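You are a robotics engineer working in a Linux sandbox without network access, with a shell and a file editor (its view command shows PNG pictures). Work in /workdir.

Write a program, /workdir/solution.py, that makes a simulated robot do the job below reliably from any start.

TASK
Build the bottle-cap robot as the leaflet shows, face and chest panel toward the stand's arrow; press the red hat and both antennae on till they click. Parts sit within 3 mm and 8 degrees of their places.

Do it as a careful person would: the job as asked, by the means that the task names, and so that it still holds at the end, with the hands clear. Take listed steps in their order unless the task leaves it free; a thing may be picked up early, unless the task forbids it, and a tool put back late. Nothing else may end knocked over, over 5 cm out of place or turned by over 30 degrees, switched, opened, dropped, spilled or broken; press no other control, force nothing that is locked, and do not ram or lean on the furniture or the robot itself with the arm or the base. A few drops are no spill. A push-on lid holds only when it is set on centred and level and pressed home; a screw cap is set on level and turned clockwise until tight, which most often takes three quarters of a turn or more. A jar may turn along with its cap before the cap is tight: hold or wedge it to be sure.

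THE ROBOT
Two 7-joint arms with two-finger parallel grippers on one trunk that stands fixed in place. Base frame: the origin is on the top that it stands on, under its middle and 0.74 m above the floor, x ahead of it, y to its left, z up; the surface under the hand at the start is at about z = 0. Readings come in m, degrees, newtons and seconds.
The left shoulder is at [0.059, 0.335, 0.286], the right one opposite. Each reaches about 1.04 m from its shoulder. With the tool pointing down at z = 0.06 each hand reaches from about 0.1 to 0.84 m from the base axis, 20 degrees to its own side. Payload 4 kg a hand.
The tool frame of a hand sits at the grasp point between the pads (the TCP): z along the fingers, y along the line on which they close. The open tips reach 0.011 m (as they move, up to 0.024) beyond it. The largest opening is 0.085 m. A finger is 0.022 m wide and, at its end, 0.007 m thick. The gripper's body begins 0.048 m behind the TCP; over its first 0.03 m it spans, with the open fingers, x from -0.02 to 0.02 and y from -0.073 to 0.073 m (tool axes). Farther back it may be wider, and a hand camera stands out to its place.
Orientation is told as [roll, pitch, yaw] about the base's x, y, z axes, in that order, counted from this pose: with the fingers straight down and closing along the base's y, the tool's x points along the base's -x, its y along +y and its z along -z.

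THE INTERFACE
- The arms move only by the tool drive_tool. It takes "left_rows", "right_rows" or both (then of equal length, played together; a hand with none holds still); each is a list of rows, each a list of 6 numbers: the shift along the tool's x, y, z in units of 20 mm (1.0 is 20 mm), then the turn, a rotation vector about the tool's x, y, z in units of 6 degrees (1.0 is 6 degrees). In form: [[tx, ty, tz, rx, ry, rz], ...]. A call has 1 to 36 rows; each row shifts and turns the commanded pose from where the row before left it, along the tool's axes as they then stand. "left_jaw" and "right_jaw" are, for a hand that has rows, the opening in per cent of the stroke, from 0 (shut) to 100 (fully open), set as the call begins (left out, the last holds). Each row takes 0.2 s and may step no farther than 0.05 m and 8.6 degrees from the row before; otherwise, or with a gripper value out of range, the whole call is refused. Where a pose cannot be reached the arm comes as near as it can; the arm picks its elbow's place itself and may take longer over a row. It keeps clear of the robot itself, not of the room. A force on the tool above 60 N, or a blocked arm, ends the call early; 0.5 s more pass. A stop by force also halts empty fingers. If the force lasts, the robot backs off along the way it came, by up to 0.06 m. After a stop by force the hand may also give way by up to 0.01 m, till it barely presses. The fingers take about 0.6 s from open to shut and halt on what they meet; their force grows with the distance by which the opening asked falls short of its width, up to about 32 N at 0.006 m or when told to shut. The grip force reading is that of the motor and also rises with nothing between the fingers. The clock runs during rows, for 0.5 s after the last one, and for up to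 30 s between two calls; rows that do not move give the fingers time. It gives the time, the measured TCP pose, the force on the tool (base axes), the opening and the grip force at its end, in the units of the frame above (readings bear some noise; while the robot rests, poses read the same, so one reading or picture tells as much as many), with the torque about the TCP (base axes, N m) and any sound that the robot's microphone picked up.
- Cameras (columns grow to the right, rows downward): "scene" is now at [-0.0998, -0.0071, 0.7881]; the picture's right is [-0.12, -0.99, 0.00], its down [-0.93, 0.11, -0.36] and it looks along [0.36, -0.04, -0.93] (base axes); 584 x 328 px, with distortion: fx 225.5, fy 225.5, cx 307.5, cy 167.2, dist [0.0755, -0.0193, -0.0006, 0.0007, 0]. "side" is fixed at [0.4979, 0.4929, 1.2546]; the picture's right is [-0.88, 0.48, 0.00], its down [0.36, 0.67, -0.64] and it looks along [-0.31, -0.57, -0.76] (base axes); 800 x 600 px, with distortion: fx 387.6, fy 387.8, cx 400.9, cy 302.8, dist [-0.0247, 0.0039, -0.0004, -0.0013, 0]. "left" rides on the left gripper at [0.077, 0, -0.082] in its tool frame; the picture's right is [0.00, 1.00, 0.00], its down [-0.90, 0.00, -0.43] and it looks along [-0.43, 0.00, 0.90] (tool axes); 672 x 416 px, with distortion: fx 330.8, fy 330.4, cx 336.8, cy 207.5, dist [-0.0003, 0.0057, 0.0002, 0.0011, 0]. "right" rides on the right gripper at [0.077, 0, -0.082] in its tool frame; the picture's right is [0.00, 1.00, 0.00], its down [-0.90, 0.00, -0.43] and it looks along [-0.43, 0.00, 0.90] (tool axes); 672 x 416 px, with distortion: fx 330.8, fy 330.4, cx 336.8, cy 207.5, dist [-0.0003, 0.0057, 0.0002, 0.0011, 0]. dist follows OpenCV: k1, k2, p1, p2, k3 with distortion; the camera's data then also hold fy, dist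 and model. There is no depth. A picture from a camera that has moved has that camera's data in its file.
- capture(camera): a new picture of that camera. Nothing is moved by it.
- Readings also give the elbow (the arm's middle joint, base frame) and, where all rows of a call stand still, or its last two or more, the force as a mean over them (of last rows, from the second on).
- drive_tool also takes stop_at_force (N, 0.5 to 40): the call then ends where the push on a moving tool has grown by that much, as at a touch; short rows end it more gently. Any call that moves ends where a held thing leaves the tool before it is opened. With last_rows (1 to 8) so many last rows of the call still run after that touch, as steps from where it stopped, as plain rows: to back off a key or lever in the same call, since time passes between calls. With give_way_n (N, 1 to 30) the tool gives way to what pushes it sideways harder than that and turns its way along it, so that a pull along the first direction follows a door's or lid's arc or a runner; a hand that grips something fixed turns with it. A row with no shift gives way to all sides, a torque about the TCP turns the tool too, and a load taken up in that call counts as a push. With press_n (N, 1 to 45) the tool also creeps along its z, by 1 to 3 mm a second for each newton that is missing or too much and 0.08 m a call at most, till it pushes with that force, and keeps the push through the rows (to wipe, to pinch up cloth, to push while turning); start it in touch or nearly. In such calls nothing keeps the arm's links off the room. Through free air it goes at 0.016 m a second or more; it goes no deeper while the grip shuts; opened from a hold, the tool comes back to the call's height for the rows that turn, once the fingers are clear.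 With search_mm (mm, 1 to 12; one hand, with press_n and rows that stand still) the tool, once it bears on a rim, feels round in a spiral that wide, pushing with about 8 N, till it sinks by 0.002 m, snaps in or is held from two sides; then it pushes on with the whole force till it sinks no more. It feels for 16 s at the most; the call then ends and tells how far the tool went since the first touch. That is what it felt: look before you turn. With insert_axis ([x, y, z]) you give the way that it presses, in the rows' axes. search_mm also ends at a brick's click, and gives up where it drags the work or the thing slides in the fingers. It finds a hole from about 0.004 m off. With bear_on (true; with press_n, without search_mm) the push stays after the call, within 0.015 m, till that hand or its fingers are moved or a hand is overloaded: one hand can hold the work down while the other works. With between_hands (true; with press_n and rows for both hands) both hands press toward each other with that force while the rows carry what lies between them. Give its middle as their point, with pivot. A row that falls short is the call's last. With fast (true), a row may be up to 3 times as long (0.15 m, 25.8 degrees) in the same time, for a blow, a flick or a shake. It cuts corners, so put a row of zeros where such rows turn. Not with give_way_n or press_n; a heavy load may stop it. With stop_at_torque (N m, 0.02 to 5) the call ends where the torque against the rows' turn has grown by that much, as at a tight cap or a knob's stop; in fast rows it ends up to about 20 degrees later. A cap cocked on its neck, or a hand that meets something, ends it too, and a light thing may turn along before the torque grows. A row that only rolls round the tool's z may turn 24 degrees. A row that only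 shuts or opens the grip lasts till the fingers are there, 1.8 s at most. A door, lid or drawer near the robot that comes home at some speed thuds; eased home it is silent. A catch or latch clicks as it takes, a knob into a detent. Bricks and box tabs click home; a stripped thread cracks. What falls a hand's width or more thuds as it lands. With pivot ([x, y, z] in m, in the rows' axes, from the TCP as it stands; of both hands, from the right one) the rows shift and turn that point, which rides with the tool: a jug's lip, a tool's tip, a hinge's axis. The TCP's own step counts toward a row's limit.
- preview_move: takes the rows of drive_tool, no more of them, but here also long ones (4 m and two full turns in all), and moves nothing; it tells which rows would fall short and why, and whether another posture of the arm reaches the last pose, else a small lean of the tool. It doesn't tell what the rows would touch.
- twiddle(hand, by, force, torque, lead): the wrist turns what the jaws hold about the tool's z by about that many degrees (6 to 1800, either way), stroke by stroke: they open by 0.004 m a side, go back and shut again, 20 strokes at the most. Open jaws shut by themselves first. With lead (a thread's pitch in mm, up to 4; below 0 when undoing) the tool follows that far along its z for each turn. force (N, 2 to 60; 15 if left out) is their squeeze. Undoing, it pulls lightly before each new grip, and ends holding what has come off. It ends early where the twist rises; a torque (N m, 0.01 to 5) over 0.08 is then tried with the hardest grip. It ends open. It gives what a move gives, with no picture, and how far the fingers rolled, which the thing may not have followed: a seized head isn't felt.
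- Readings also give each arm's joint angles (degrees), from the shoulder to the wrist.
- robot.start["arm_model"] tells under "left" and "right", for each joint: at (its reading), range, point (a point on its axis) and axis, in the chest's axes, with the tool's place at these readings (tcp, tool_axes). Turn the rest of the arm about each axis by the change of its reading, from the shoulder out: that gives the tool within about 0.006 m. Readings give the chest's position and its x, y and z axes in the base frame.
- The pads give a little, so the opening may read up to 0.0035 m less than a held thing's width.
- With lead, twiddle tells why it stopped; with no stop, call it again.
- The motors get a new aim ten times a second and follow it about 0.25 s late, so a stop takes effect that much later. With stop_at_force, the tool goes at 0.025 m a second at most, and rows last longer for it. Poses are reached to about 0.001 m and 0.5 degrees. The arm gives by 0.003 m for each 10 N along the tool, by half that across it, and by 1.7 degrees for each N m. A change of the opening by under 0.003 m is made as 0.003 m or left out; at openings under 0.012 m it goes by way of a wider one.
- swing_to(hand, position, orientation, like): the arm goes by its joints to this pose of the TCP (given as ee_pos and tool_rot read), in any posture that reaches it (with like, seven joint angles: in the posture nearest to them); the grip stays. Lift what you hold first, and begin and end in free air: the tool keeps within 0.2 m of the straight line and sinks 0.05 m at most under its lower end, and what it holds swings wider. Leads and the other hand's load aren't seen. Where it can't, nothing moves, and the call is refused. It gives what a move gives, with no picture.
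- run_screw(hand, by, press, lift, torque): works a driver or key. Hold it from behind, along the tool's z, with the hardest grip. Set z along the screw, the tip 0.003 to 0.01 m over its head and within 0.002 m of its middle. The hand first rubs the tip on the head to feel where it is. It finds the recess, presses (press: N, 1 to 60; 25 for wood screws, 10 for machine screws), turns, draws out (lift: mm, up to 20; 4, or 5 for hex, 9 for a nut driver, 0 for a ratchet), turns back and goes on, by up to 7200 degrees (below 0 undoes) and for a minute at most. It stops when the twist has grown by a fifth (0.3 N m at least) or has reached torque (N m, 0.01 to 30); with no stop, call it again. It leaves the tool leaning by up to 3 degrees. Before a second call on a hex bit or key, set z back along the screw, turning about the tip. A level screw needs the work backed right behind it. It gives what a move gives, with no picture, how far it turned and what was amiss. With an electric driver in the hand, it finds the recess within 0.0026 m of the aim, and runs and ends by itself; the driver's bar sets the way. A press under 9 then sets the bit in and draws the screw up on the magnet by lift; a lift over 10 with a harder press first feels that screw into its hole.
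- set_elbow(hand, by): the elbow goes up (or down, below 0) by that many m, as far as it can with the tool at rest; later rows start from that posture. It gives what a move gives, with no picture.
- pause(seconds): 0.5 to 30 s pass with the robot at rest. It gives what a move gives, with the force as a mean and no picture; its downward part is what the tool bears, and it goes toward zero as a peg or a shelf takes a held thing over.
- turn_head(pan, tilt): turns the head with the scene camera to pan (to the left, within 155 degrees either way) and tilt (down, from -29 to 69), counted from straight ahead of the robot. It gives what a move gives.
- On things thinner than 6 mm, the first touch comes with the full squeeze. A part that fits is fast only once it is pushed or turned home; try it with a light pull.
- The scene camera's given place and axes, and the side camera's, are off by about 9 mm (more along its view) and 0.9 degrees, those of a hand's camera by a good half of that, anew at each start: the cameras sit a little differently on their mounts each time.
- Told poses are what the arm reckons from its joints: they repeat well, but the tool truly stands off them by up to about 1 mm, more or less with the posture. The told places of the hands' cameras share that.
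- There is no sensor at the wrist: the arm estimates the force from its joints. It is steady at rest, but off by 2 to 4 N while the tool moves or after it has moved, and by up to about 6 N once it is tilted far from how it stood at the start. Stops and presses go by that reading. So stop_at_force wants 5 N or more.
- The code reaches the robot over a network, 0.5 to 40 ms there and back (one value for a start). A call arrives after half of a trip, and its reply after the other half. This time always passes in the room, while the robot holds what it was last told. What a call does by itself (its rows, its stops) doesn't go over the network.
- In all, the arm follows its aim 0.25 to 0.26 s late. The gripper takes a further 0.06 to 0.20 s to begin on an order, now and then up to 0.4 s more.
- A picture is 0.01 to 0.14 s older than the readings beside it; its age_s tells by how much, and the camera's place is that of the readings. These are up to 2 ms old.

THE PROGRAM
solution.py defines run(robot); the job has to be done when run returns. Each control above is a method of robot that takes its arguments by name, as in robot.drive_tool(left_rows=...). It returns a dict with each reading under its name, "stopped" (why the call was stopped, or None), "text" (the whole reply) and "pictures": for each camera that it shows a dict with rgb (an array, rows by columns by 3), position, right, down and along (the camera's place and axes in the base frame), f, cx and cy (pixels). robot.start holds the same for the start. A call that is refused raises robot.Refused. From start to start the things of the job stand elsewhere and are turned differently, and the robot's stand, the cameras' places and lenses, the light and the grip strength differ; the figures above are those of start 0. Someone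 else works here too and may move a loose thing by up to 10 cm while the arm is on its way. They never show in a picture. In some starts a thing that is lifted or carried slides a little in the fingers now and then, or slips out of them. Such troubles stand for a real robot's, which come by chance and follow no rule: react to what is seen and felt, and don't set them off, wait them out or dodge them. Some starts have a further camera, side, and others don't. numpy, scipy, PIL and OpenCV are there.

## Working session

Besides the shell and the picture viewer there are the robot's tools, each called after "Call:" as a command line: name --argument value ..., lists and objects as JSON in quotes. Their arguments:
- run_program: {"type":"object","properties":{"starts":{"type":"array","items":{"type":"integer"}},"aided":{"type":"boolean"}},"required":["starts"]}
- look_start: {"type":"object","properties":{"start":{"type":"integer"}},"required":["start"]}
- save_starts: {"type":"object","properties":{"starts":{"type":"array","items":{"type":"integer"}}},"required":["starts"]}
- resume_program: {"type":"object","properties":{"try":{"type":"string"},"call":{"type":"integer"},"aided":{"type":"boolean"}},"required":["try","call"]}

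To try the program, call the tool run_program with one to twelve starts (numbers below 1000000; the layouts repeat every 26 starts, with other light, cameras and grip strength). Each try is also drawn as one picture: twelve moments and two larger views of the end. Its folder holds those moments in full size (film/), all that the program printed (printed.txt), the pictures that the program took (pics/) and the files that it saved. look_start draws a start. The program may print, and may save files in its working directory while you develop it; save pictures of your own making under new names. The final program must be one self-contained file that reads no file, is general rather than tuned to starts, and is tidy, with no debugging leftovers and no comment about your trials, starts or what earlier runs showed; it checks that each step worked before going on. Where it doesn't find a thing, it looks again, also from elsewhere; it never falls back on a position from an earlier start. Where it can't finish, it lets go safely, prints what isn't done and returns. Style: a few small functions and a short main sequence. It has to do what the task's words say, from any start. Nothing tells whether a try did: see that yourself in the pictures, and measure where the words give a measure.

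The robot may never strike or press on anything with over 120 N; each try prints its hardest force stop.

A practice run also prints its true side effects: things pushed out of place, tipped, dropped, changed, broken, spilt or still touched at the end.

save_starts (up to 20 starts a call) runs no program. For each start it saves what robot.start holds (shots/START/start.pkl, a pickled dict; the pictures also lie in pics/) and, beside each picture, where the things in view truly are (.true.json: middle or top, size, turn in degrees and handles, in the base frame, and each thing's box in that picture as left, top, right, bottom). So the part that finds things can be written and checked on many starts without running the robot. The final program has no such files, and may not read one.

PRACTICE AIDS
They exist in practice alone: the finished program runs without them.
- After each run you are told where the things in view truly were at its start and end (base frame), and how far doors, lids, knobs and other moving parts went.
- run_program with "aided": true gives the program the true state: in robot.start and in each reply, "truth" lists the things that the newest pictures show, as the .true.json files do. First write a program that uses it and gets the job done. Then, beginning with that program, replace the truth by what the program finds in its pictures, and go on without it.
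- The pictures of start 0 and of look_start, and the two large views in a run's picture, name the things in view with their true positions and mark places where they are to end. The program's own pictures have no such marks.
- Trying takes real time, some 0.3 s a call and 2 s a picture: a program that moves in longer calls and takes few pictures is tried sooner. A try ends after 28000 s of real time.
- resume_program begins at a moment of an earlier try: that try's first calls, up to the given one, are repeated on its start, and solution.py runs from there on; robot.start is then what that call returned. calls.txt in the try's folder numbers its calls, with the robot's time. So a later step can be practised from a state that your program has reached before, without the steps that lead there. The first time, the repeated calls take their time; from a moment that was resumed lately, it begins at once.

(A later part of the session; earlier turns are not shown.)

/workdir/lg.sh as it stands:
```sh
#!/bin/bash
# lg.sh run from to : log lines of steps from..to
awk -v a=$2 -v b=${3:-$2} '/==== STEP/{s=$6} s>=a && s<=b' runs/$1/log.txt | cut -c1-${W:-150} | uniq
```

Call:
run_program --starts '[32,27,30,40,33,34,35,36,37,42,44,45]'

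```text
start 32: the program ran to its end; ended at 1156 s after 731 calls; force stops 0; side effects: none; picture: runs/022_start32/film.png
truly, at the start (base frame, m): robot stand middle [0.284, -0.183, 0.051], turned 166.0 degrees; wide bottle cap middle [0.328, -0.005, 0.011], turned -92.0 degrees; blue leg piece middle [0.23, -0.007, 0.016], turned -92.0 degrees; orange leg piece middle [0.237, 0.203, 0.016], turned -92.0 degrees; robot arm middle [0.246, -0.36, 0.035], turned -96.0 degrees; wide bottle cap middle [0.331, 0.075, 0.011], turned -92.0 degrees; blue leg piece middle [0.234, 0.133, 0.016], turned -92.0 degrees; orange leg piece middle [0.232, 0.063, 0.016], turned -92.0 degrees; robot body middle [0.342, -0.424, 0.067], turned -96.0 degrees; bottle cap middle [0.334, 0.165, 0.01], turned -92.0 degrees; robot head middle [0.326, -0.57, 0.024], turned -96.0 degrees; toothpaste cap middle [0.263, -0.494, 0.013], turned 77.0 degrees; robot leaflet middle [0.538, -0.521, 0.133], turned -88.0 degrees; teal painting t-shirt middle [0.513, -0.079, 0.037], its own corners (two of the hem, then the upper outer ends) [[0.433, -0.078, 0.002], [0.507, -0.068, 0.001], [0.562, -0.173, 0.001], [0.459, 0.004, 0.001]], the middle of its top edge [0.597, -0.093, 0.005], 19% lying open; beige parts tray middle [0.287, -0.48, 0.014], turned -96.0 degrees; grey parts tray middle [0.283, 0.096, 0.007], turned -92.0 degrees
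truly, at the end (base frame, m): robot stand middle [0.285, -0.183, 0.051], turned 166.0 degrees; wide bottle cap middle [0.264, -0.178, 0.025], turned -46.0 degrees; robot arm middle [0.337, -0.198, 0.126], turned -72.0 degrees; blue leg piece middle [0.263, -0.178, 0.044], turned 64.0 degrees; robot arm middle [0.236, -0.169, 0.126], turned 64.0 degrees; robot body middle [0.286, -0.183, 0.143], turned 165.0 degrees; robot head middle [0.286, -0.184, 0.177], turned 162.0 degrees; antenna middle [0.265, -0.177, 0.209], turned -30.0 degrees; antenna middle [0.307, -0.191, 0.209], turned -30.0 degrees; toothpaste cap middle [0.286, -0.183, 0.206], turned 60.0 degrees

start 27: the program ran to its end; ended at 1097 s after 731 calls; force stops 0; side effects: none; picture: runs/022_start27/film.png
truly, at the start (base frame, m): robot stand middle [0.336, -0.161, 0.051], turned -168.0 degrees; wide bottle cap middle [0.311, 0.013, 0.011], turned -112.0 degrees; blue leg piece middle [0.218, 0.045, 0.016], turned -112.0 degrees; orange leg piece middle [0.296, 0.24, 0.016], turned -112.0 degrees; robot arm middle [0.279, -0.3, 0.035], turned -90.0 degrees; wide bottle cap middle [0.341, 0.087, 0.011], turned -112.0 degrees; blue leg piece middle [0.27, 0.175, 0.016], turned -112.0 degrees; orange leg piece middle [0.244, 0.11, 0.016], turned -112.0 degrees; robot arm middle [0.288, -0.532, 0.014], turned -63.0 degrees; robot body middle [0.382, -0.353, 0.067], turned -90.0 degrees; bottle cap middle [0.374, 0.171, 0.01], turned -112.0 degrees; robot head middle [0.382, -0.5, 0.024], turned -90.0 degrees; antenna middle [0.322, -0.39, 0.01], turned 96.0 degrees; antenna middle [0.179, -0.397, 0.006], turned -85.0 degrees; teal painting t-shirt middle [0.563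, -0.029, 0.037], its own corners (two of the hem, then the upper outer ends) [[0.483, -0.028, 0.002], [0.557, -0.018, 0.001], [0.612, -0.123, 0.001], [0.509, 0.054, 0.001]], the middle of its top edge [0.647, -0.043, 0.005], 19% lying open; robot leaflet middle [0.602, -0.403, 0.133], turned -84.0 degrees
truly, at the end (base frame, m): robot stand middle [0.338, -0.161, 0.051], turned -168.0 degrees; wide bottle cap middle [0.317, -0.165, 0.025], turned -96.0 degrees; robot arm middle [0.389, -0.15, 0.126], turned 7.0 degrees; blue leg piece middle [0.317, -0.166, 0.044], turned 142.0 degrees; robot arm middle [0.286, -0.172, 0.126], turned 24.0 degrees; robot body middle [0.337, -0.161, 0.143], turned -168.0 degrees; robot head middle [0.338, -0.16, 0.177], turned -168.0 degrees; antenna middle [0.359, -0.156, 0.209], turned -44.0 degrees; antenna middle [0.316, -0.165, 0.209], turned -180.0 degrees; toothpaste cap middle [0.337, -0.161, 0.206], turned 149.0 degrees

start 30: the program ran to its end; ended at 1050 s after 694 calls; force stops 0; side effects: none; picture: runs/022_start30/film.png
truly, at the start (base frame, m): robot stand middle [0.271, -0.184, 0.051], turned 164.0 degrees; wide bottle cap middle [0.309, -0.014, 0.011], turned -84.0 degrees; blue leg piece middle [0.212, -0.028, 0.016], turned -84.0 degrees; orange leg piece middle [0.191, 0.181, 0.016], turned -84.0 degrees; robot arm middle [0.229, -0.35, 0.035], turned -90.0 degrees; wide bottle cap middle [0.301, 0.066, 0.011], turned -84.0 degrees; blue leg piece middle [0.198, 0.111, 0.016], turned -84.0 degrees; orange leg piece middle [0.205, 0.042, 0.016], turned -84.0 degrees; robot arm middle [0.25, -0.589, 0.014], turned -104.0 degrees; robot body middle [0.332, -0.403, 0.067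], turned -90.0 degrees; bottle cap middle [0.292, 0.156, 0.01], turned -84.0 degrees; robot head middle [0.332, -0.55, 0.024], turned -90.0 degrees; antenna middle [0.225, -0.547, 0.01], turned 36.0 degrees; robot leaflet middle [0.558, -0.433, 0.133], turned -96.0 degrees; teal painting t-shirt middle [0.513, -0.08, 0.037], its own corners (two of the hem, then the upper outer ends) [[0.433, -0.079, 0.002], [0.507, -0.068, 0.001], [0.562, -0.173, 0.001], [0.459, 0.003, 0.001]], the middle of its top edge [0.597, -0.093, 0.005], 19% lying open; beige parts tray middle [0.284, -0.465, 0.014], turned -90.0 degrees
truly, at the end (base frame, m): robot stand middle [0.319, -0.208, 0.051], turned 165.0 degrees; wide bottle cap middle [0.298, -0.202, 0.025], turned -144.0 degrees; robot arm middle [0.371, -0.221, 0.126], turned -63.0 degrees; blue leg piece middle [0.298, -0.202, 0.044], turned 90.0 degrees; robot arm middle [0.27, -0.194, 0.126], turned 56.0 degrees; robot body middle [0.32, -0.207, 0.143], turned 165.0 degrees; bottle cap middle [0.32, -0.208, 0.151], turned 17.0 degrees; robot head middle [0.32, -0.208, 0.177], turned 165.0 degrees; antenna middle [0.342, -0.213, 0.209], turned -80.0 degrees; antenna middle [0.299, -0.202, 0.209], turned 108.0 degrees; toothpaste cap middle [0.32, -0.207, 0.206], turned -33.0 degrees

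start 40: the program ran to its end; ended at 1436 s after 846 calls; force stops 0; side effects: none; picture: runs/022_start40/film.png
truly, at the start (base frame, m): robot stand middle [0.283, 0.025, 0.051], turned 23.0 degrees; wide bottle cap middle [0.306, 0.166, 0.011], turned -98.0 degrees; blue leg piece middle [0.208, 0.175, 0.016], turned -98.0 degrees; orange leg piece middle [0.238, 0.383, 0.016], turned -98.0 degrees; robot arm middle [0.229, -0.15, 0.035], turned -90.0 degrees; wide bottle cap middle [0.317, 0.246, 0.011], turned -98.0 degrees; blue leg piece middle [0.228, 0.314, 0.016], turned -98.0 degrees; orange leg piece middle [0.218, 0.245, 0.016], turned -98.0 degrees; robot arm middle [0.161, -0.382, 0.018], turned -115.0 degrees; robot body middle [0.332, -0.203, 0.067], turned -90.0 degrees; bottle cap middle [0.33, 0.335, 0.01], turned -98.0 degrees; robot head middle [0.332, -0.35, 0.024], turned -90.0 degrees; antenna middle [0.162, -0.216, 0.006], turned 155.0 degrees; antenna middle [0.07, -0.248, 0.006], turned 173.0 degrees; toothpaste cap middle [0.254, -0.278, 0.013], turned -56.0 degrees; robot leaflet middle [0.55, -0.264, 0.133], turned -97.0 degrees
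truly, at the end (base frame, m): robot stand middle [0.284, 0.027, 0.051], turned 23.0 degrees; wide bottle cap middle [0.264, 0.018, 0.025], turned -119.0 degrees; blue leg piece middle [0.264, 0.018, 0.044], turned -107.0 degrees; robot arm middle [0.236, 0.006, 0.126], turned -53.0 degrees; wide bottle cap middle [0.305, 0.035, 0.025], turned -29.0 degrees; orange leg piece middle [0.264, 0.018, 0.068], turned -163.0 degrees; robot arm middle [0.334, 0.048, 0.126], turned 20.0 degrees; robot body middle [0.284, 0.027, 0.143], turned 23.0 degrees; robot head middle [0.284, 0.027, 0.177], turned 24.0 degrees; antenna middle [0.304, 0.036, 0.209], turned 99.0 degrees; antenna middle [0.264, 0.018, 0.209], turned 24.0 degrees; toothpaste cap middle [0.284, 0.027, 0.206], turned 173.0 degrees
solution.py:1599: RuntimeWarning: invalid value encountered in arccos
  lambda b, plan: _p('TAKE', plan.thing.kind.name, plan.arm.side, 'cost %.1f' % plan.cost, _b(plan.thing.pose, plan.thing.shape.middle), 'tilt %.0f/%.0f' % tuple(np.degrees(np.arccos(-t.tool[2, 2])) for t in (plan.take, plan.put)), 'w %.1f open %.1f' % (plan.grip.width, plan.take.opening)))

start 33: the program ran to its end; ended at 1093 s after 695 calls; force stops 0; side effects: none; picture: runs/022_start33/film.png
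truly, at the start (base frame, m): robot stand middle [0.298, 0.049, 0.051], turned 146.0 degrees; wide bottle cap middle [0.339, 0.191, 0.011], turned -92.0 degrees; blue leg piece middle [0.241, 0.189, 0.016], turned -92.0 degrees; orange leg piece middle [0.247, 0.399, 0.016], turned -92.0 degrees; robot arm middle [0.239, -0.169, 0.035], turned -93.0 degrees; wide bottle cap middle [0.341, 0.271, 0.011], turned -92.0 degrees; blue leg piece middle [0.245, 0.329, 0.016], turned -92.0 degrees; orange leg piece middle [0.243, 0.259, 0.016], turned -92.0 degrees; robot arm middle [0.265, -0.415, 0.014], turned 89.0 degrees; robot body middle [0.339, -0.227, 0.067], turned -93.0 degrees; bottle cap middle [0.344, 0.361, 0.01], turned -92.0 degrees; robot head middle [0.331, -0.374, 0.024], turned -93.0 degrees; antenna middle [0.275, -0.329, 0.01], turned -93.0 degrees; antenna middle [0.204, -0.349, 0.01], turned -33.0 degrees; toothpaste cap middle [0.264, -0.271, 0.013], turned 45.0 degrees; teal painting t-shirt middle [0.513, 0.121, 0.037], its own corners (two of the hem, then the upper outer ends) [[0.433, 0.122, 0.002], [0.507, 0.132, 0.001], [0.562, 0.027, 0.001], [0.459, 0.204, 0.001]], the middle of its top edge [0.597, 0.107, 0.005], 19% lying open
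truly, at the end (base frame, m): robot stand middle [0.298, 0.048, 0.051], turned 146.0 degrees; wide bottle cap middle [0.316, 0.036, 0.025], turned 1.0 degrees; blue leg piece middle [0.316, 0.035, 0.044], turned 132.0 degrees; orange leg piece middle [0.279, 0.06, 0.068], turned -170.0 degrees; robot arm middle [0.34, 0.019, 0.126], turned -25.0 degrees; wide bottle cap middle [0.279, 0.06, 0.025], turned -58.0 degrees; blue leg piece middle [0.28, 0.06, 0.044], turned 137.0 degrees; orange leg piece middle [0.316, 0.035, 0.068], turned 80.0 degrees; robot arm middle [0.254, 0.077, 0.126], turned -106.0 degrees; robot body middle [0.297, 0.048, 0.143], turned 147.0 degrees; bottle cap middle [0.297, 0.048, 0.151], turned 19.0 degrees; robot head middle [0.298, 0.048, 0.177], turned 147.0 degrees; antenna middle [0.316, 0.036, 0.209], turned -43.0 degrees; antenna middle [0.279, 0.06, 0.209], turned 75.0 degrees; toothpaste cap middle [0.297, 0.048, 0.206], turned -153.0 degrees

start 34: the program ran to its end; ended at 1185 s after 748 calls; force stops 0; side effects: none; picture: runs/022_start34/film.png
truly, at the start (base frame, m): robot stand middle [0.394, -0.166, 0.051], turned -28.0 degrees; wide bottle cap middle [0.375, 0.024, 0.011], turned -90.0 degrees; blue leg piece middle [0.276, 0.02, 0.016], turned -90.0 degrees; orange leg piece middle [0.278, 0.23, 0.016], turned -90.0 degrees; robot arm middle [0.286, -0.311, 0.035], turned -89.0 degrees; wide bottle cap middle [0.375, 0.104, 0.011], turned -90.0 degrees; blue leg piece middle [0.278, 0.16, 0.016], turned -90.0 degrees; orange leg piece middle [0.277, 0.09, 0.016], turned -90.0 degrees; robot arm middle [0.303, -0.412, 0.014], turned -119.0 degrees; robot body middle [0.389, -0.363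, 0.067], turned -89.0 degrees; bottle cap middle [0.376, 0.194, 0.01], turned -90.0 degrees; robot head middle [0.391, -0.51, 0.024], turned -89.0 degrees; toothpaste cap middle [0.314, -0.557, 0.013], turned -48.0 degrees; robot leaflet middle [0.609, -0.408, 0.133], turned -85.0 degrees; beige parts tray middle [0.342, -0.426, 0.014], turned -89.0 degrees; teal painting t-shirt middle [0.563, -0.03, 0.037], its own corners (two of the hem, then the upper outer ends) [[0.483, -0.029, 0.002], [0.557, -0.018, 0.001], [0.612, -0.123, 0.001], [0.509, 0.053, 0.001]], the middle of its top edge [0.647, -0.043, 0.005], 19% lying open
truly, at the end (base frame, m): robot stand middle [0.392, -0.165, 0.051], turned -27.0 degrees; wide bottle cap middle [0.411, -0.175, 0.025], turned -134.0 degrees; blue leg piece middle [0.372, -0.155, 0.044], turned -91.0 degrees; orange leg piece middle [0.411, -0.175, 0.068], turned -89.0 degrees; robot arm middle [0.344, -0.14, 0.126], turned -8.0 degrees; wide bottle cap middle [0.373, -0.154, 0.025], turned 93.0 degrees; blue leg piece middle [0.411, -0.175, 0.044], turned 32.0 degrees; orange leg piece middle [0.372, -0.155, 0.068], turned 174.0 degrees; robot arm middle [0.439, -0.188, 0.126], turned -166.0 degrees; robot body middle [0.392, -0.164, 0.143], turned -27.0 degrees; bottle cap middle [0.391, -0.164, 0.151], turned -109.0 degrees; robot head middle [0.391, -0.164, 0.177], turned -27.0 degrees; antenna middle [0.411, -0.174, 0.209], turned -93.0 degrees; antenna middle [0.371, -0.154, 0.209], turned 142.0 degrees

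start 35: the program ran to its end; ended at 1645 s after 1021 calls; force stops 0; side effects: none; picture: runs/022_start35/film.png
truly, at the start (base frame, m): robot stand middle [0.285, -0.173, 0.051], turned 23.0 degrees; wide bottle cap middle [0.29, -0.007, 0.011], turned -98.0 degrees; blue leg piece middle [0.192, 0.001, 0.016], turned -98.0 degrees; orange leg piece middle [0.22, 0.209, 0.016], turned -98.0 degrees; robot arm middle [0.238, -0.355, 0.035], turned -93.0 degrees; wide bottle cap middle [0.3, 0.072, 0.011], turned -98.0 degrees; blue leg piece middle [0.211, 0.14, 0.016], turned -98.0 degrees; orange leg piece middle [0.201, 0.07, 0.016], turned -98.0 degrees; robot body middle [0.338, -0.413, 0.067], turned -93.0 degrees; bottle cap middle [0.312, 0.161, 0.01], turned -98.0 degrees; robot head middle [0.33, -0.56, 0.024], turned -93.0 degrees; antenna middle [0.241, -0.565, 0.01], turned 126.0 degrees; antenna middle [0.049, -0.452, 0.006], turned 3.0 degrees; robot leaflet middle [0.54, -0.424, 0.133], turned -90.0 degrees; teal painting t-shirt middle [0.513, -0.08, 0.037], its own corners (two of the hem, then the upper outer ends) [[0.433, -0.079, 0.002], [0.507, -0.068, 0.001], [0.562, -0.173, 0.001], [0.459, 0.003, 0.001]], the middle of its top edge [0.597, -0.093, 0.005], 19% lying open; beige parts tray middle [0.286, -0.473, 0.014], turned -93.0 degrees
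truly, at the end (base frame, m): robot stand middle [0.284, -0.172, 0.051], turned 22.0 degrees; wide bottle cap middle [0.304, -0.163, 0.025], turned -101.0 degrees; blue leg piece middle [0.263, -0.179, 0.044], turned -139.0 degrees; robot arm middle [0.234, -0.191, 0.126], turned -47.0 degrees; wide bottle cap middle [0.263, -0.18, 0.025], turned -167.0 degrees; blue leg piece middle [0.304, -0.163, 0.044], turned -93.0 degrees; orange leg piece middle [0.263, -0.179, 0.068], turned 170.0 degrees; robot arm middle [0.331, -0.152, 0.126], turned 11.0 degrees; robot body middle [0.283, -0.172, 0.143], turned 22.0 degrees; robot head middle [0.283, -0.173, 0.177], turned 45.0 degrees; antenna middle [0.267, -0.188, 0.209], turned 137.0 degrees; antenna middle [0.298, -0.157, 0.209], turned -30.0 degrees; toothpaste cap middle [0.283, -0.172, 0.206], turned -77.0 degrees
Not finished: the antenna is not to be seen. Parts not set on: antenna.

start 36: the program ran to its end; ended at 1051 s after 685 calls; force stops 0; side effects: none; picture: runs/022_start36/film.png
truly, at the start (base frame, m): robot stand middle [0.256, -0.214, 0.051], turned 20.0 degrees; wide bottle cap middle [0.327, -0.009, 0.011], turned -89.0 degrees; blue leg piece middle [0.23, -0.016, 0.016], turned -89.0 degrees; orange leg piece middle [0.225, 0.194, 0.016], turned -89.0 degrees; robot arm middle [0.242, -0.369, 0.035], turned -93.0 degrees; wide bottle cap middle [0.326, 0.071, 0.011], turned -89.0 degrees; blue leg piece middle [0.226, 0.124, 0.016], turned -89.0 degrees; orange leg piece middle [0.228, 0.054, 0.016], turned -89.0 degrees; robot arm middle [0.187, -0.586, 0.02], turned 93.0 degrees; robot body middle [0.343, -0.427, 0.067], turned -93.0 degrees; bottle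 cap middle [0.323, 0.161, 0.01], turned -89.0 degrees; robot head middle [0.336, -0.574, 0.024], turned -93.0 degrees; toothpaste cap middle [0.272, -0.51, 0.013], turned 176.0 degrees; robot leaflet middle [0.55, -0.515, 0.133], turned -88.0 degrees; teal painting t-shirt middle [0.513, -0.079, 0.037], its own corners (two of the hem, then the upper outer ends) [[0.433, -0.078, 0.002], [0.507, -0.068, 0.001], [0.562, -0.173, 0.001], [0.459, 0.004, 0.001]], the middle of its top edge [0.597, -0.093, 0.005], 19% lying open; beige parts tray middle [0.292, -0.486, 0.014], turned -93.0 degrees
truly, at the end (base frame, m): robot stand middle [0.256, -0.214, 0.051], turned 19.0 degrees; wide bottle cap middle [0.276, -0.206, 0.025], turned 79.0 degrees; blue leg piece middle [0.235, -0.221, 0.044], turned -88.0 degrees; robot arm middle [0.207, -0.231, 0.126], turned -15.0 degrees; wide bottle cap middle [0.236, -0.221, 0.025], turned 80.0 degrees; orange leg piece middle [0.235, -0.221, 0.068], turned -101.0 degrees; robot arm middle [0.307, -0.197, 0.126], turned 0.0 degrees; robot body middle [0.257, -0.214, 0.143], turned 19.0 degrees; robot head middle [0.256, -0.214, 0.177], turned 23.0 degrees; antenna middle [0.236, -0.222, 0.209], turned 118.0 degrees; antenna middle [0.277, -0.205, 0.209], turned 41.0 degrees; toothpaste cap middle [0.257, -0.214, 0.206], turned -159.0 degrees

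start 37: the program ran to its end; ended at 1157 s after 716 calls; force stops 0; side effects: none; picture: runs/022_start37/film.png
truly, at the start (base frame, m): robot stand middle [0.233, 0.01, 0.051], turned -59.0 degrees; wide bottle cap middle [0.325, 0.189, 0.011], turned -80.0 degrees; blue leg piece middle [0.229, 0.168, 0.016], turned -80.0 degrees; orange leg piece middle [0.193, 0.375, 0.016], turned -80.0 degrees; robot arm middle [0.229, -0.15, 0.035], turned -90.0 degrees; wide bottle cap middle [0.311, 0.268, 0.011], turned -80.0 degrees; blue leg piece middle [0.205, 0.306, 0.016], turned -80.0 degrees; orange leg piece middle [0.217, 0.237, 0.016], turned -80.0 degrees; robot arm middle [0.07, -0.196, 0.01], turned -84.0 degrees; robot body middle [0.332, -0.203, 0.067], turned -90.0 degrees; bottle cap middle [0.296, 0.357, 0.01], turned -80.0 degrees; robot head middle [0.332, -0.35, 0.024], turned -90.0 degrees; antenna middle [0.145, -0.212, 0.006], turned -13.0 degrees; antenna middle [0.271, -0.274, 0.01], turned 58.0 degrees; toothpaste cap middle [0.188, -0.364, 0.013], turned 83.0 degrees; teal painting t-shirt middle [0.513, 0.12, 0.037], its own corners (two of the hem, then the upper outer ends) [[0.433, 0.121, 0.002], [0.507, 0.132, 0.001], [0.562, 0.027, 0.001], [0.459, 0.203, 0.001]], the middle of its top edge [0.597, 0.107, 0.005], 19% lying open
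truly, at the end (base frame, m): robot stand middle [0.233, 0.011, 0.051], turned -60.0 degrees; wide bottle cap middle [0.222, 0.03, 0.025], turned 10.0 degrees; blue leg piece middle [0.222, 0.03, 0.044], turned -86.0 degrees; robot arm middle [0.207, 0.055, 0.126], turned 39.0 degrees; wide bottle cap middle [0.244, -0.008, 0.025], turned -117.0 degrees; blue leg piece middle [0.244, -0.008, 0.044], turned -96.0 degrees; robot arm middle [0.259, -0.035, 0.126], turned -116.0 degrees; robot body middle [0.233, 0.01, 0.143], turned -60.0 degrees; robot head middle [0.232, 0.01, 0.177], turned -60.0 degrees; antenna middle [0.243, -0.009, 0.209], turned -47.0 degrees; antenna middle [0.221, 0.029, 0.209], turned 124.0 degrees; toothpaste cap middle [0.233, 0.01, 0.206], turned -144.0 degrees

start 42: the program ran to its end; ended at 1273 s after 819 calls; force stops 0; side effects: none; picture: runs/022_start42/film.png
truly, at the start (base frame, m): robot stand middle [0.26, 0.037, 0.051], turned -148.0 degrees; wide bottle cap middle [0.333, 0.199, 0.011], turned -87.0 degrees; blue leg piece middle [0.236, 0.189, 0.016], turned -87.0 degrees; orange leg piece middle [0.223, 0.398, 0.016], turned -87.0 degrees; robot arm middle [0.244, -0.156, 0.035], turned -93.0 degrees; wide bottle cap middle [0.328, 0.279, 0.011], turned -87.0 degrees; blue leg piece middle [0.227, 0.328, 0.016], turned -87.0 degrees; orange leg piece middle [0.231, 0.258, 0.016], turned -87.0 degrees; robot arm middle [0.12, -0.238, 0.01], turned -162.0 degrees; robot body middle [0.344, -0.215, 0.067], turned -93.0 degrees; bottle cap middle [0.323, 0.369, 0.01], turned -87.0 degrees; robot head middle [0.336, -0.362, 0.024], turned -93.0 degrees; antenna middle [0.281, -0.254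, 0.01], turned -63.0 degrees; antenna middle [0.224, -0.244, 0.01], turned 44.0 degrees; toothpaste cap middle [0.272, -0.405, 0.013], turned -179.0 degrees; robot leaflet middle [0.563, -0.301, 0.133], turned -92.0 degrees
truly, at the end (base frame, m): robot stand middle [0.261, 0.038, 0.051], turned -148.0 degrees; wide bottle cap middle [0.28, 0.05, 0.025], turned -85.0 degrees; blue leg piece middle [0.28, 0.049, 0.044], turned -99.0 degrees; orange leg piece middle [0.243, 0.027, 0.068], turned -98.0 degrees; robot arm middle [0.305, 0.066, 0.126], turned 71.0 degrees; wide bottle cap middle [0.243, 0.027, 0.025], turned -133.0 degrees; blue leg piece middle [0.243, 0.026, 0.044], turned -106.0 degrees; orange leg piece middle [0.28, 0.05, 0.068], turned -180.0 degrees; robot arm middle [0.216, 0.01, 0.126], turned 139.0 degrees; robot body middle [0.261, 0.038, 0.143], turned -148.0 degrees; bottle cap middle [0.26, 0.038, 0.151], turned -57.0 degrees; robot head middle [0.261, 0.037, 0.177], turned -147.0 degrees; antenna middle [0.279, 0.049, 0.209], turned 39.0 degrees; antenna middle [0.31, -0.306, 0.01], turned -4.0 degrees; toothpaste cap middle [0.261, 0.038, 0.206], turned 170.0 degrees
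Not finished: the head is not where it was. Parts not set on: antenna.

start 44: the program ran to its end; ended at 1148 s after 776 calls; force stops 0; side effects: none; picture: runs/022_start44/film.png
truly, at the start (base frame, m): robot stand middle [0.297, -0.189, 0.051], turned 2.0 degrees; wide bottle cap middle [0.306, -0.009, 0.011], turned -97.0 degrees; blue leg piece middle [0.208, -0.003, 0.016], turned -97.0 degrees; orange leg piece middle [0.232, 0.206, 0.016], turned -97.0 degrees; robot arm middle [0.232, -0.356, 0.035], turned -91.0 degrees; wide bottle cap middle [0.315, 0.07, 0.011], turned -97.0 degrees; blue leg piece middle [0.224, 0.136, 0.016], turned -97.0 degrees; orange leg piece middle [0.216, 0.067, 0.016], turned -97.0 degrees; robot body middle [0.335, -0.411, 0.067], turned -91.0 degrees; bottle cap middle [0.325, 0.16, 0.01], turned -97.0 degrees; robot head middle [0.332, -0.558, 0.024], turned -91.0 degrees; antenna middle [0.267, -0.554, 0.01], turned 162.0 degrees; antenna middle [0.245, -0.496, 0.01], turned -66.0 degrees; robot leaflet middle [0.574, -0.428, 0.133], turned -89.0 degrees; teal painting t-shirt middle [0.513, -0.079, 0.037], its own corners (two of the hem, then the upper outer ends) [[0.433, -0.078, 0.002], [0.507, -0.068, 0.001], [0.562, -0.173, 0.001], [0.459, 0.004, 0.001]], the middle of its top edge [0.597, -0.093, 0.005], 19% lying open; grey parts tray middle [0.27, 0.096, 0.007], turned -97.0 degrees
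truly, at the end (base frame, m): robot stand middle [0.298, -0.189, 0.051], turned 2.0 degrees; wide bottle cap middle [0.32, -0.189, 0.025], turned -43.0 degrees; blue leg piece middle [0.277, -0.19, 0.044], turned 140.0 degrees; robot arm middle [0.244, -0.19, 0.126], turned -34.0 degrees; wide bottle cap middle [0.277, -0.191, 0.025], turned -121.0 degrees; robot arm middle [0.351, -0.188, 0.126], turned -11.0 degrees; robot body middle [0.297, -0.189, 0.143], turned 1.0 degrees; robot head middle [0.297, -0.189, 0.177], turned 2.0 degrees; antenna middle [0.275, -0.19, 0.209], turned 126.0 degrees; antenna middle [0.319, -0.188, 0.209], turned -25.0 degrees; toothpaste cap middle [0.297, -0.189, 0.206], turned 56.0 degrees

start 45: the program ran to its end; ended at 1009 s after 673 calls; force stops 0; side effects: none; picture: runs/022_start45/film.png
truly, at the start (base frame, m): robot stand middle [0.362, -0.172, 0.051], turned 33.0 degrees; wide bottle cap middle [0.358, 0.036, 0.011], turned -98.0 degrees; blue leg piece middle [0.26, 0.044, 0.016], turned -98.0 degrees; orange leg piece middle [0.288, 0.253, 0.016], turned -98.0 degrees; robot arm middle [0.279, -0.3, 0.035], turned -90.0 degrees; wide bottle cap middle [0.369, 0.116, 0.011], turned -98.0 degrees; blue leg piece middle [0.279, 0.183, 0.016], turned -98.0 degrees; orange leg piece middle [0.27, 0.114, 0.016], turned -98.0 degrees; robot arm middle [0.309, -0.445, 0.014], turned -180.0 degrees; robot body middle [0.382, -0.353, 0.067], turned -90.0 degrees; bottle cap middle [0.381, 0.205, 0.01], turned -98.0 degrees; robot head middle [0.382, -0.5, 0.024], turned -90.0 degrees; antenna middle [0.151, -0.419, 0.006], turned 14.0 degrees; antenna middle [0.25, -0.48, 0.01], turned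 103.0 degrees; toothpaste cap middle [0.188, -0.369, 0.009], turned -174.0 degrees; robot leaflet middle [0.577, -0.401, 0.133], turned -95.0 degrees
truly, at the end (base frame, m): robot stand middle [0.362, -0.171, 0.051], turned 33.0 degrees; wide bottle cap middle [0.38, -0.159, 0.025], turned -1.0 degrees; blue leg piece middle [0.344, -0.183, 0.044], turned 112.0 degrees; orange leg piece middle [0.381, -0.159, 0.068], turned 82.0 degrees; robot arm middle [0.318, -0.201, 0.126], turned -140.0 degrees; wide bottle cap middle [0.344, -0.183, 0.025], turned -136.0 degrees; blue leg piece middle [0.381, -0.159, 0.044], turned 81.0 degrees; orange leg piece middle [0.344, -0.183, 0.068], turned 62.0 degrees; robot arm middle [0.406, -0.143, 0.126], turned 89.0 degrees; robot body middle [0.362, -0.172, 0.143], turned 34.0 degrees; bottle cap middle [0.361, -0.171, 0.151], turned 122.0 degrees; robot head middle [0.362, -0.172, 0.177], turned 32.0 degrees; antenna middle [0.38, -0.16, 0.209], turned 50.0 degrees; antenna middle [0.343, -0.183, 0.209], turned -99.0 degrees; toothpaste cap middle [0.362, -0.172, 0.206], turned -130.0 degrees
```

```bash
cd /workdir; awk '{print $4}' /tmp/mem.txt | sort -n | tail -1; for r in runs/022_*; do echo "## $r"; awk '/==== STEP/{s=$6} /SNAG|DRAG|thud|blocked|in place False|not seen/{print s": "$0}' $r/log.txt | cut -c1-150; done
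```

```text
2698
## runs/022_start27
14: [719 1064s #152] SNAG the head does not face the way of the arrow
## runs/022_start30
14: [679 1013s #144] SNAG the head does not face the way of the arrow
## runs/022_start32
2: [110 206s #29] SNAG the wide cap is not where it was
14: [617 952s #138] DRAG antenna [ 194.5 -468.3    9.2] yaw -74.5 tilt 89.3 12.309302563506906 (array([29.57, 15.93,  0.  ]),)
14: [634 1002s #141] SNAG the antenna is not where it was
## runs/022_start33
## runs/022_start34
13: [566 887s #124] SNAG the left arm will not go there: it found no way there; nothing moved
14: [733 1159s #154] SNAG the head does not face the way of the arrow
## runs/022_start35
4: [182 284s #45] SNAG the blue leg piece is not where it was
14: [651 882s #143] SNAG the antenna slipped out of the fingers
14: [884 1326s #198] SNAG the left arm has no free way
14: [884 1326s #198] SNAG the left arm has no free way
14: [884 1326s #198] SNAG the left arm has no free way
14: [884 1326s #198] SNAG the left arm has no free way
14: [938 1444s #211] SNAG the left arm has no free way
14: [938 1444s #211] SNAG the left arm has no free way
14: [938 1444s #211] SNAG the left arm has no free way
14: [938 1444s #211] SNAG the left arm has no free way
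14: [984 1550s #223] SNAG the left arm has no free way
14: [984 1550s #223] SNAG the left arm has no free way
14: [984 1550s #223] SNAG the left arm has no free way
14: [984 1550s #223] SNAG the left arm has no free way
14: [984 1550s #223] SNAG the left arm has no free way
## runs/022_start36
14: [603 903s #134] SNAG there is no room to take the antenna that way
## runs/022_start37
14: [700 1115s #146] SNAG the head does not face the way of the arrow
## runs/022_start40
13: [571 840s #126] SNAG the antenna is not where it was
14: [642 935s #139] DRAG antenna [ 161.8 -216.3    4.9] yaw -114.8 tilt 89.5 10.733492230448142 (array([-10.5, -14.9,   0. ]),)
14: [662 994s #142] SNAG the antenna is not where it was
14: [674 1027s #145] DRAG antenna [ 162.7 -217.6    5.1] yaw -111.1 tilt 89.5 10.16555996190263 (array([-11.6 , -14.59,   0.  ]),)
14: [693 1092s #148] SNAG the antenna is not where it was
14: [706 1127s #151] DRAG antenna [ 162.  -217.9    4.9] yaw -108.8 tilt 89.4 10.867948598327153 (array([-12.3 , -14.46,   0.  ]),)
14: [721 1182s #153] SNAG the antenna is not where it was
14: [734 1216s #156] DRAG antenna [ 161.8 -218.4    4.9] yaw -108.3 tilt 89.5 10.872025736898896 (array([-11.22,  20.4 ,   0.  ]),)
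14: [753 1270s #159] SNAG the antenna is not where it was
14: [791 1346s #165] SNAG there is no room to take the antenna that way
## runs/022_start42
2: [115 214s #29] SNAG the wide cap is not where it was
14: [607 889s #134] DRAG antenna [ 223.  -244.3    8.8] yaw -46.2 tilt 90.3 9.382456153355843 (array([-15.21,  -5.  ,   0.  ]),)
14: [629 961s #137] SNAG the antenna is not where it was
14: [695 1079s #149] SNAG the head is not where it was
14: [714 1108s #155] SNAG the head is not where it was
14: [733 1137s #161] SNAG the head is not where it was
14: [752 1166s #167] SNAG the head is not where it was
14: [771 1194s #173] SNAG the head is not where it was
14: [790 1223s #179] SNAG the head is not where it was
14: [809 1252s #185] SNAG the head is not where it was
## runs/022_start44
13: [579 805s #128] SNAG there is no room to take the antenna that way
14: [764 1115s #157] SNAG the head does not face the way of the arrow
## runs/022_start45
13: [555 821s #122] SNAG the antenna is not where it was
```

```bash
cd /workdir && ./lg.sh 022_start35 13 14 | grep -v '^       [sab]' | head -90
```

```text
[570 781s #129] ==== STEP 13 antenna
[570 781s #129] TAKE antenna right cost 8.1 [ 240.8 -565.2   12. ] yaw 35.9 tilt 90.6 tilt 31/60 w 11.6 open 25.6
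[583 796s #132] review [129, 130, 131] antenna missing [] tray [ 286.2 -472.2    1.7] yaw -93.1
[585 798s #132]   push short 0.5 [ 0.4 -0.   0.2] z 33.4 load -0.5 open 26.0
[587 800s #132] taken, opening 11.7
[595 816s #134] held moved [0.2 0.2 0.1] [-0.7  0.   1. ] 0.93/67
[598 818s #135] locate [132, 133, 134] ['body', 'head']
       head [ 284.6 -170.8  156.1] yaw 22.3 tilt 0.0 0.68/85 0.58/94 0.72/240
[598 818s #135] held moved [0.2 0.2 0.2] [-0.8  0.   1. ] 0.92/67
[601 821s #135]   push short 0.5 [ 0.2 -0.2  0.4] z 230.6 load -1.3 open 11.7
[602 822s #135]   push short 1.1 [ 0.3 -0.2  1. ] z 229.2 load -1.7 open 11.7
[603 823s #135]   push short 2.4 [-0.3 -0.3  2.3] z 228.5 load 2.8 open 11.7
[604 824s #135]     drive_tool ['heard: snap'] None
[604 824s #135]   push short 3.6 [-0.5 -0.8  3.4] z 227.6 load 8.2 open 11.7
[605 824s #135] pressed True [ 251.1 -162.3  228.1]
[612 830s #137] locate [135, 136] ['body', 'head']
       head [ 284.7 -170.9  156.2] yaw 23.4 tilt 0.0 0.62/233 0.51/106
[612 830s #137] in place True [135, 136] [-0.1  0.8  0.3] [-0.4 -0.  -0.7] 0.95/66 0.90/85
[612 830s #137] ==== STEP 14 antenna
[612 830s #137] TAKE antenna right cost 8.3 [  50.5 -453.8    6.4] yaw -85.7 tilt 88.8 tilt 29/60 w 11.6 open 25.6
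[626 849s #140] review [137, 138, 139] antenna missing [] tray [ 287.3 -473.8    0.7] yaw -92.9
[628 852s #140]   push short 0.7 [ 0.4 -0.5 -0.3] z 28.6 load 1.5 open 25.2
[630 854s #140] taken, opening 11.2
[639 870s #142] held moved [ 0.2 -0.1  0.2] [ 0.3 -1.7  0.5] 0.96/23
[644 875s #143] locate [140, 141, 142] ['stand', 'head']
       head [ 285.4 -172.4  157.5] yaw 23.2 tilt 0.2 0.66/108 0.68/138 0.82/57
[644 875s #143] held moved [ 0.2 -0.1  0.2] [-0.  -1.   0.2] 0.92/23
[647 878s #143]   push short 0.6 [0.3 0.2 0.5] z 231.4 load 3.0 open 11.2
[648 879s #143]   push short 2.1 [0.3 0.3 2.1] z 231.0 load 5.2 open 11.2
[649 880s #143]   push short 3.5 [ 0.7 -0.1  3.4] z 230.3 load 11.3 open 11.2
[650 880s #143]     drive_tool ['heard: snap'] None
[650 880s #143]   push short 4.4 [1.5 0.6 4.1] z 229.0 load 12.6 open 10.4
[651 882s #143]     drive_tool [] stopped in row 2 (right hand): the held thing left the tool; the commanded pose is now the measured one
[651 882s #143] SNAG the antenna slipped out of the fingers
[663 902s #146] review [143, 144, 145] None missing ['antenna'] tray [ 287.5 -472.5   -0.9] yaw -93.1
[674 923s #149] review [146, 147, 148] None missing ['antenna'] tray [ 287.3 -472.2   -1.4] yaw -93.1
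[685 943s #152] review [149, 150, 151] None missing ['antenna'] tray [ 288.2 -471.8   -1.5] yaw -93.0
[699 966s #155] review [152, 153, 154] None missing ['antenna'] tray [ 288.3 -473.3   -1. ] yaw -92.8
[715 998s #158] review [155, 156, 157] None missing ['antenna'] tray [ 289.8 -472.2   -1.5] yaw -93.2
[729 1025s #161] review [158, 159, 160] None missing ['antenna'] tray [ 287.1 -471.2   -1.4] yaw -93.0
[738 1044s #164] review [161, 162, 163] None missing ['antenna'] tray [ 288.  -470.4   -1.5] yaw -93.0
[748 1064s #167] review [164, 165, 166] None missing ['antenna'] tray [ 286.5 -473.1   -0.5] yaw -93.2
[758 1084s #170] review [167, 168, 169] None missing ['antenna'] tray [ 287.3 -474.    -1. ] yaw -93.0
[767 1103s #173] review [170, 171, 172] None missing ['antenna'] tray [ 286.2 -472.2   -0.5] yaw -93.3
[780 1127s #176] review [173, 174, 175] None missing ['antenna'] tray [ 286.2 -472.2   -0.5] yaw -93.3
[799 1165s #179] review [176, 177, 178] None missing ['antenna'] tray [ 286.2 -472.2   -0.5] yaw -93.3
[814 1189s #182] review [179, 180, 181] None missing ['antenna'] tray [ 286.  -473.7    0.8] yaw -92.6
[826 1211s #185] review [182, 183, 184] None missing ['antenna'] tray [ 289.  -473.1    1.1] yaw -93.0
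[838 1233s #188] review [185, 186, 187] None missing ['antenna'] tray [ 287.6 -474.9    0.7] yaw -93.0
[847 1252s #191] review [188, 189, 190] None missing ['antenna'] tray [ 285.5 -473.     0.3] yaw -93.3
[862 1279s #194] review [191, 192, 193] None missing ['antenna'] tray [ 285.5 -473.     0.3] yaw -93.3
[879 1312s #197] review [194, 195, 196] None missing ['antenna'] tray [ 285.5 -473.     0.3] yaw -93.3
[884 1326s #198] SNAG the left arm has no free way
[899 1362s #201] review [198, 199, 200] None missing ['antenna'] tray [ 285.5 -473.     0.3] yaw -93.3
[912 1387s #204] review [201, 202, 203] None missing ['antenna'] tray [ 285.5 -473.     0.3] yaw -93.3
[921 1407s #207] review [204, 205, 206] None missing ['antenna'] tray [ 285.5 -473.     0.3] yaw -93.3
[933 1435s #210] review [207, 208, 209] None missing ['antenna'] tray [ 285.5 -473.     0.3] yaw -93.3
[938 1444s #211] SNAG the left arm has no free way
[955 1485s #214] review [211, 212, 213] None missing ['antenna'] tray [ 285.5 -473.     0.3] yaw -93.3
[966 1506s #217] review [214, 215, 216] None missing ['antenna'] tray [ 285.5 -473.     0.3] yaw -93.3
[975 1526s #220] review [217, 218, 219] None missing ['antenna'] tray [ 285.5 -473.     0.3] yaw -93.3
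[984 1550s #223] review [220, 221, 222] None missing ['antenna'] tray [ 285.5 -473.     0.3] yaw -93.3
[984 1550s #223] SNAG the left arm has no free way
[998 1593s #226] review [224, 225] None missing ['antenna'] tray [ 285.5 -473.     0.3] yaw -93.3
[1009 1617s #229] review [226, 227, 228] None missing ['antenna'] tray [ 285.5 -473.     0.3] yaw -93.3
[1018 1639s #232] review [229, 230, 231] None missing ['antenna'] tray [ 285.5 -473.     0.3] yaw -93.3
[1019 1645s #232] END cpu 113 pictures 232
```

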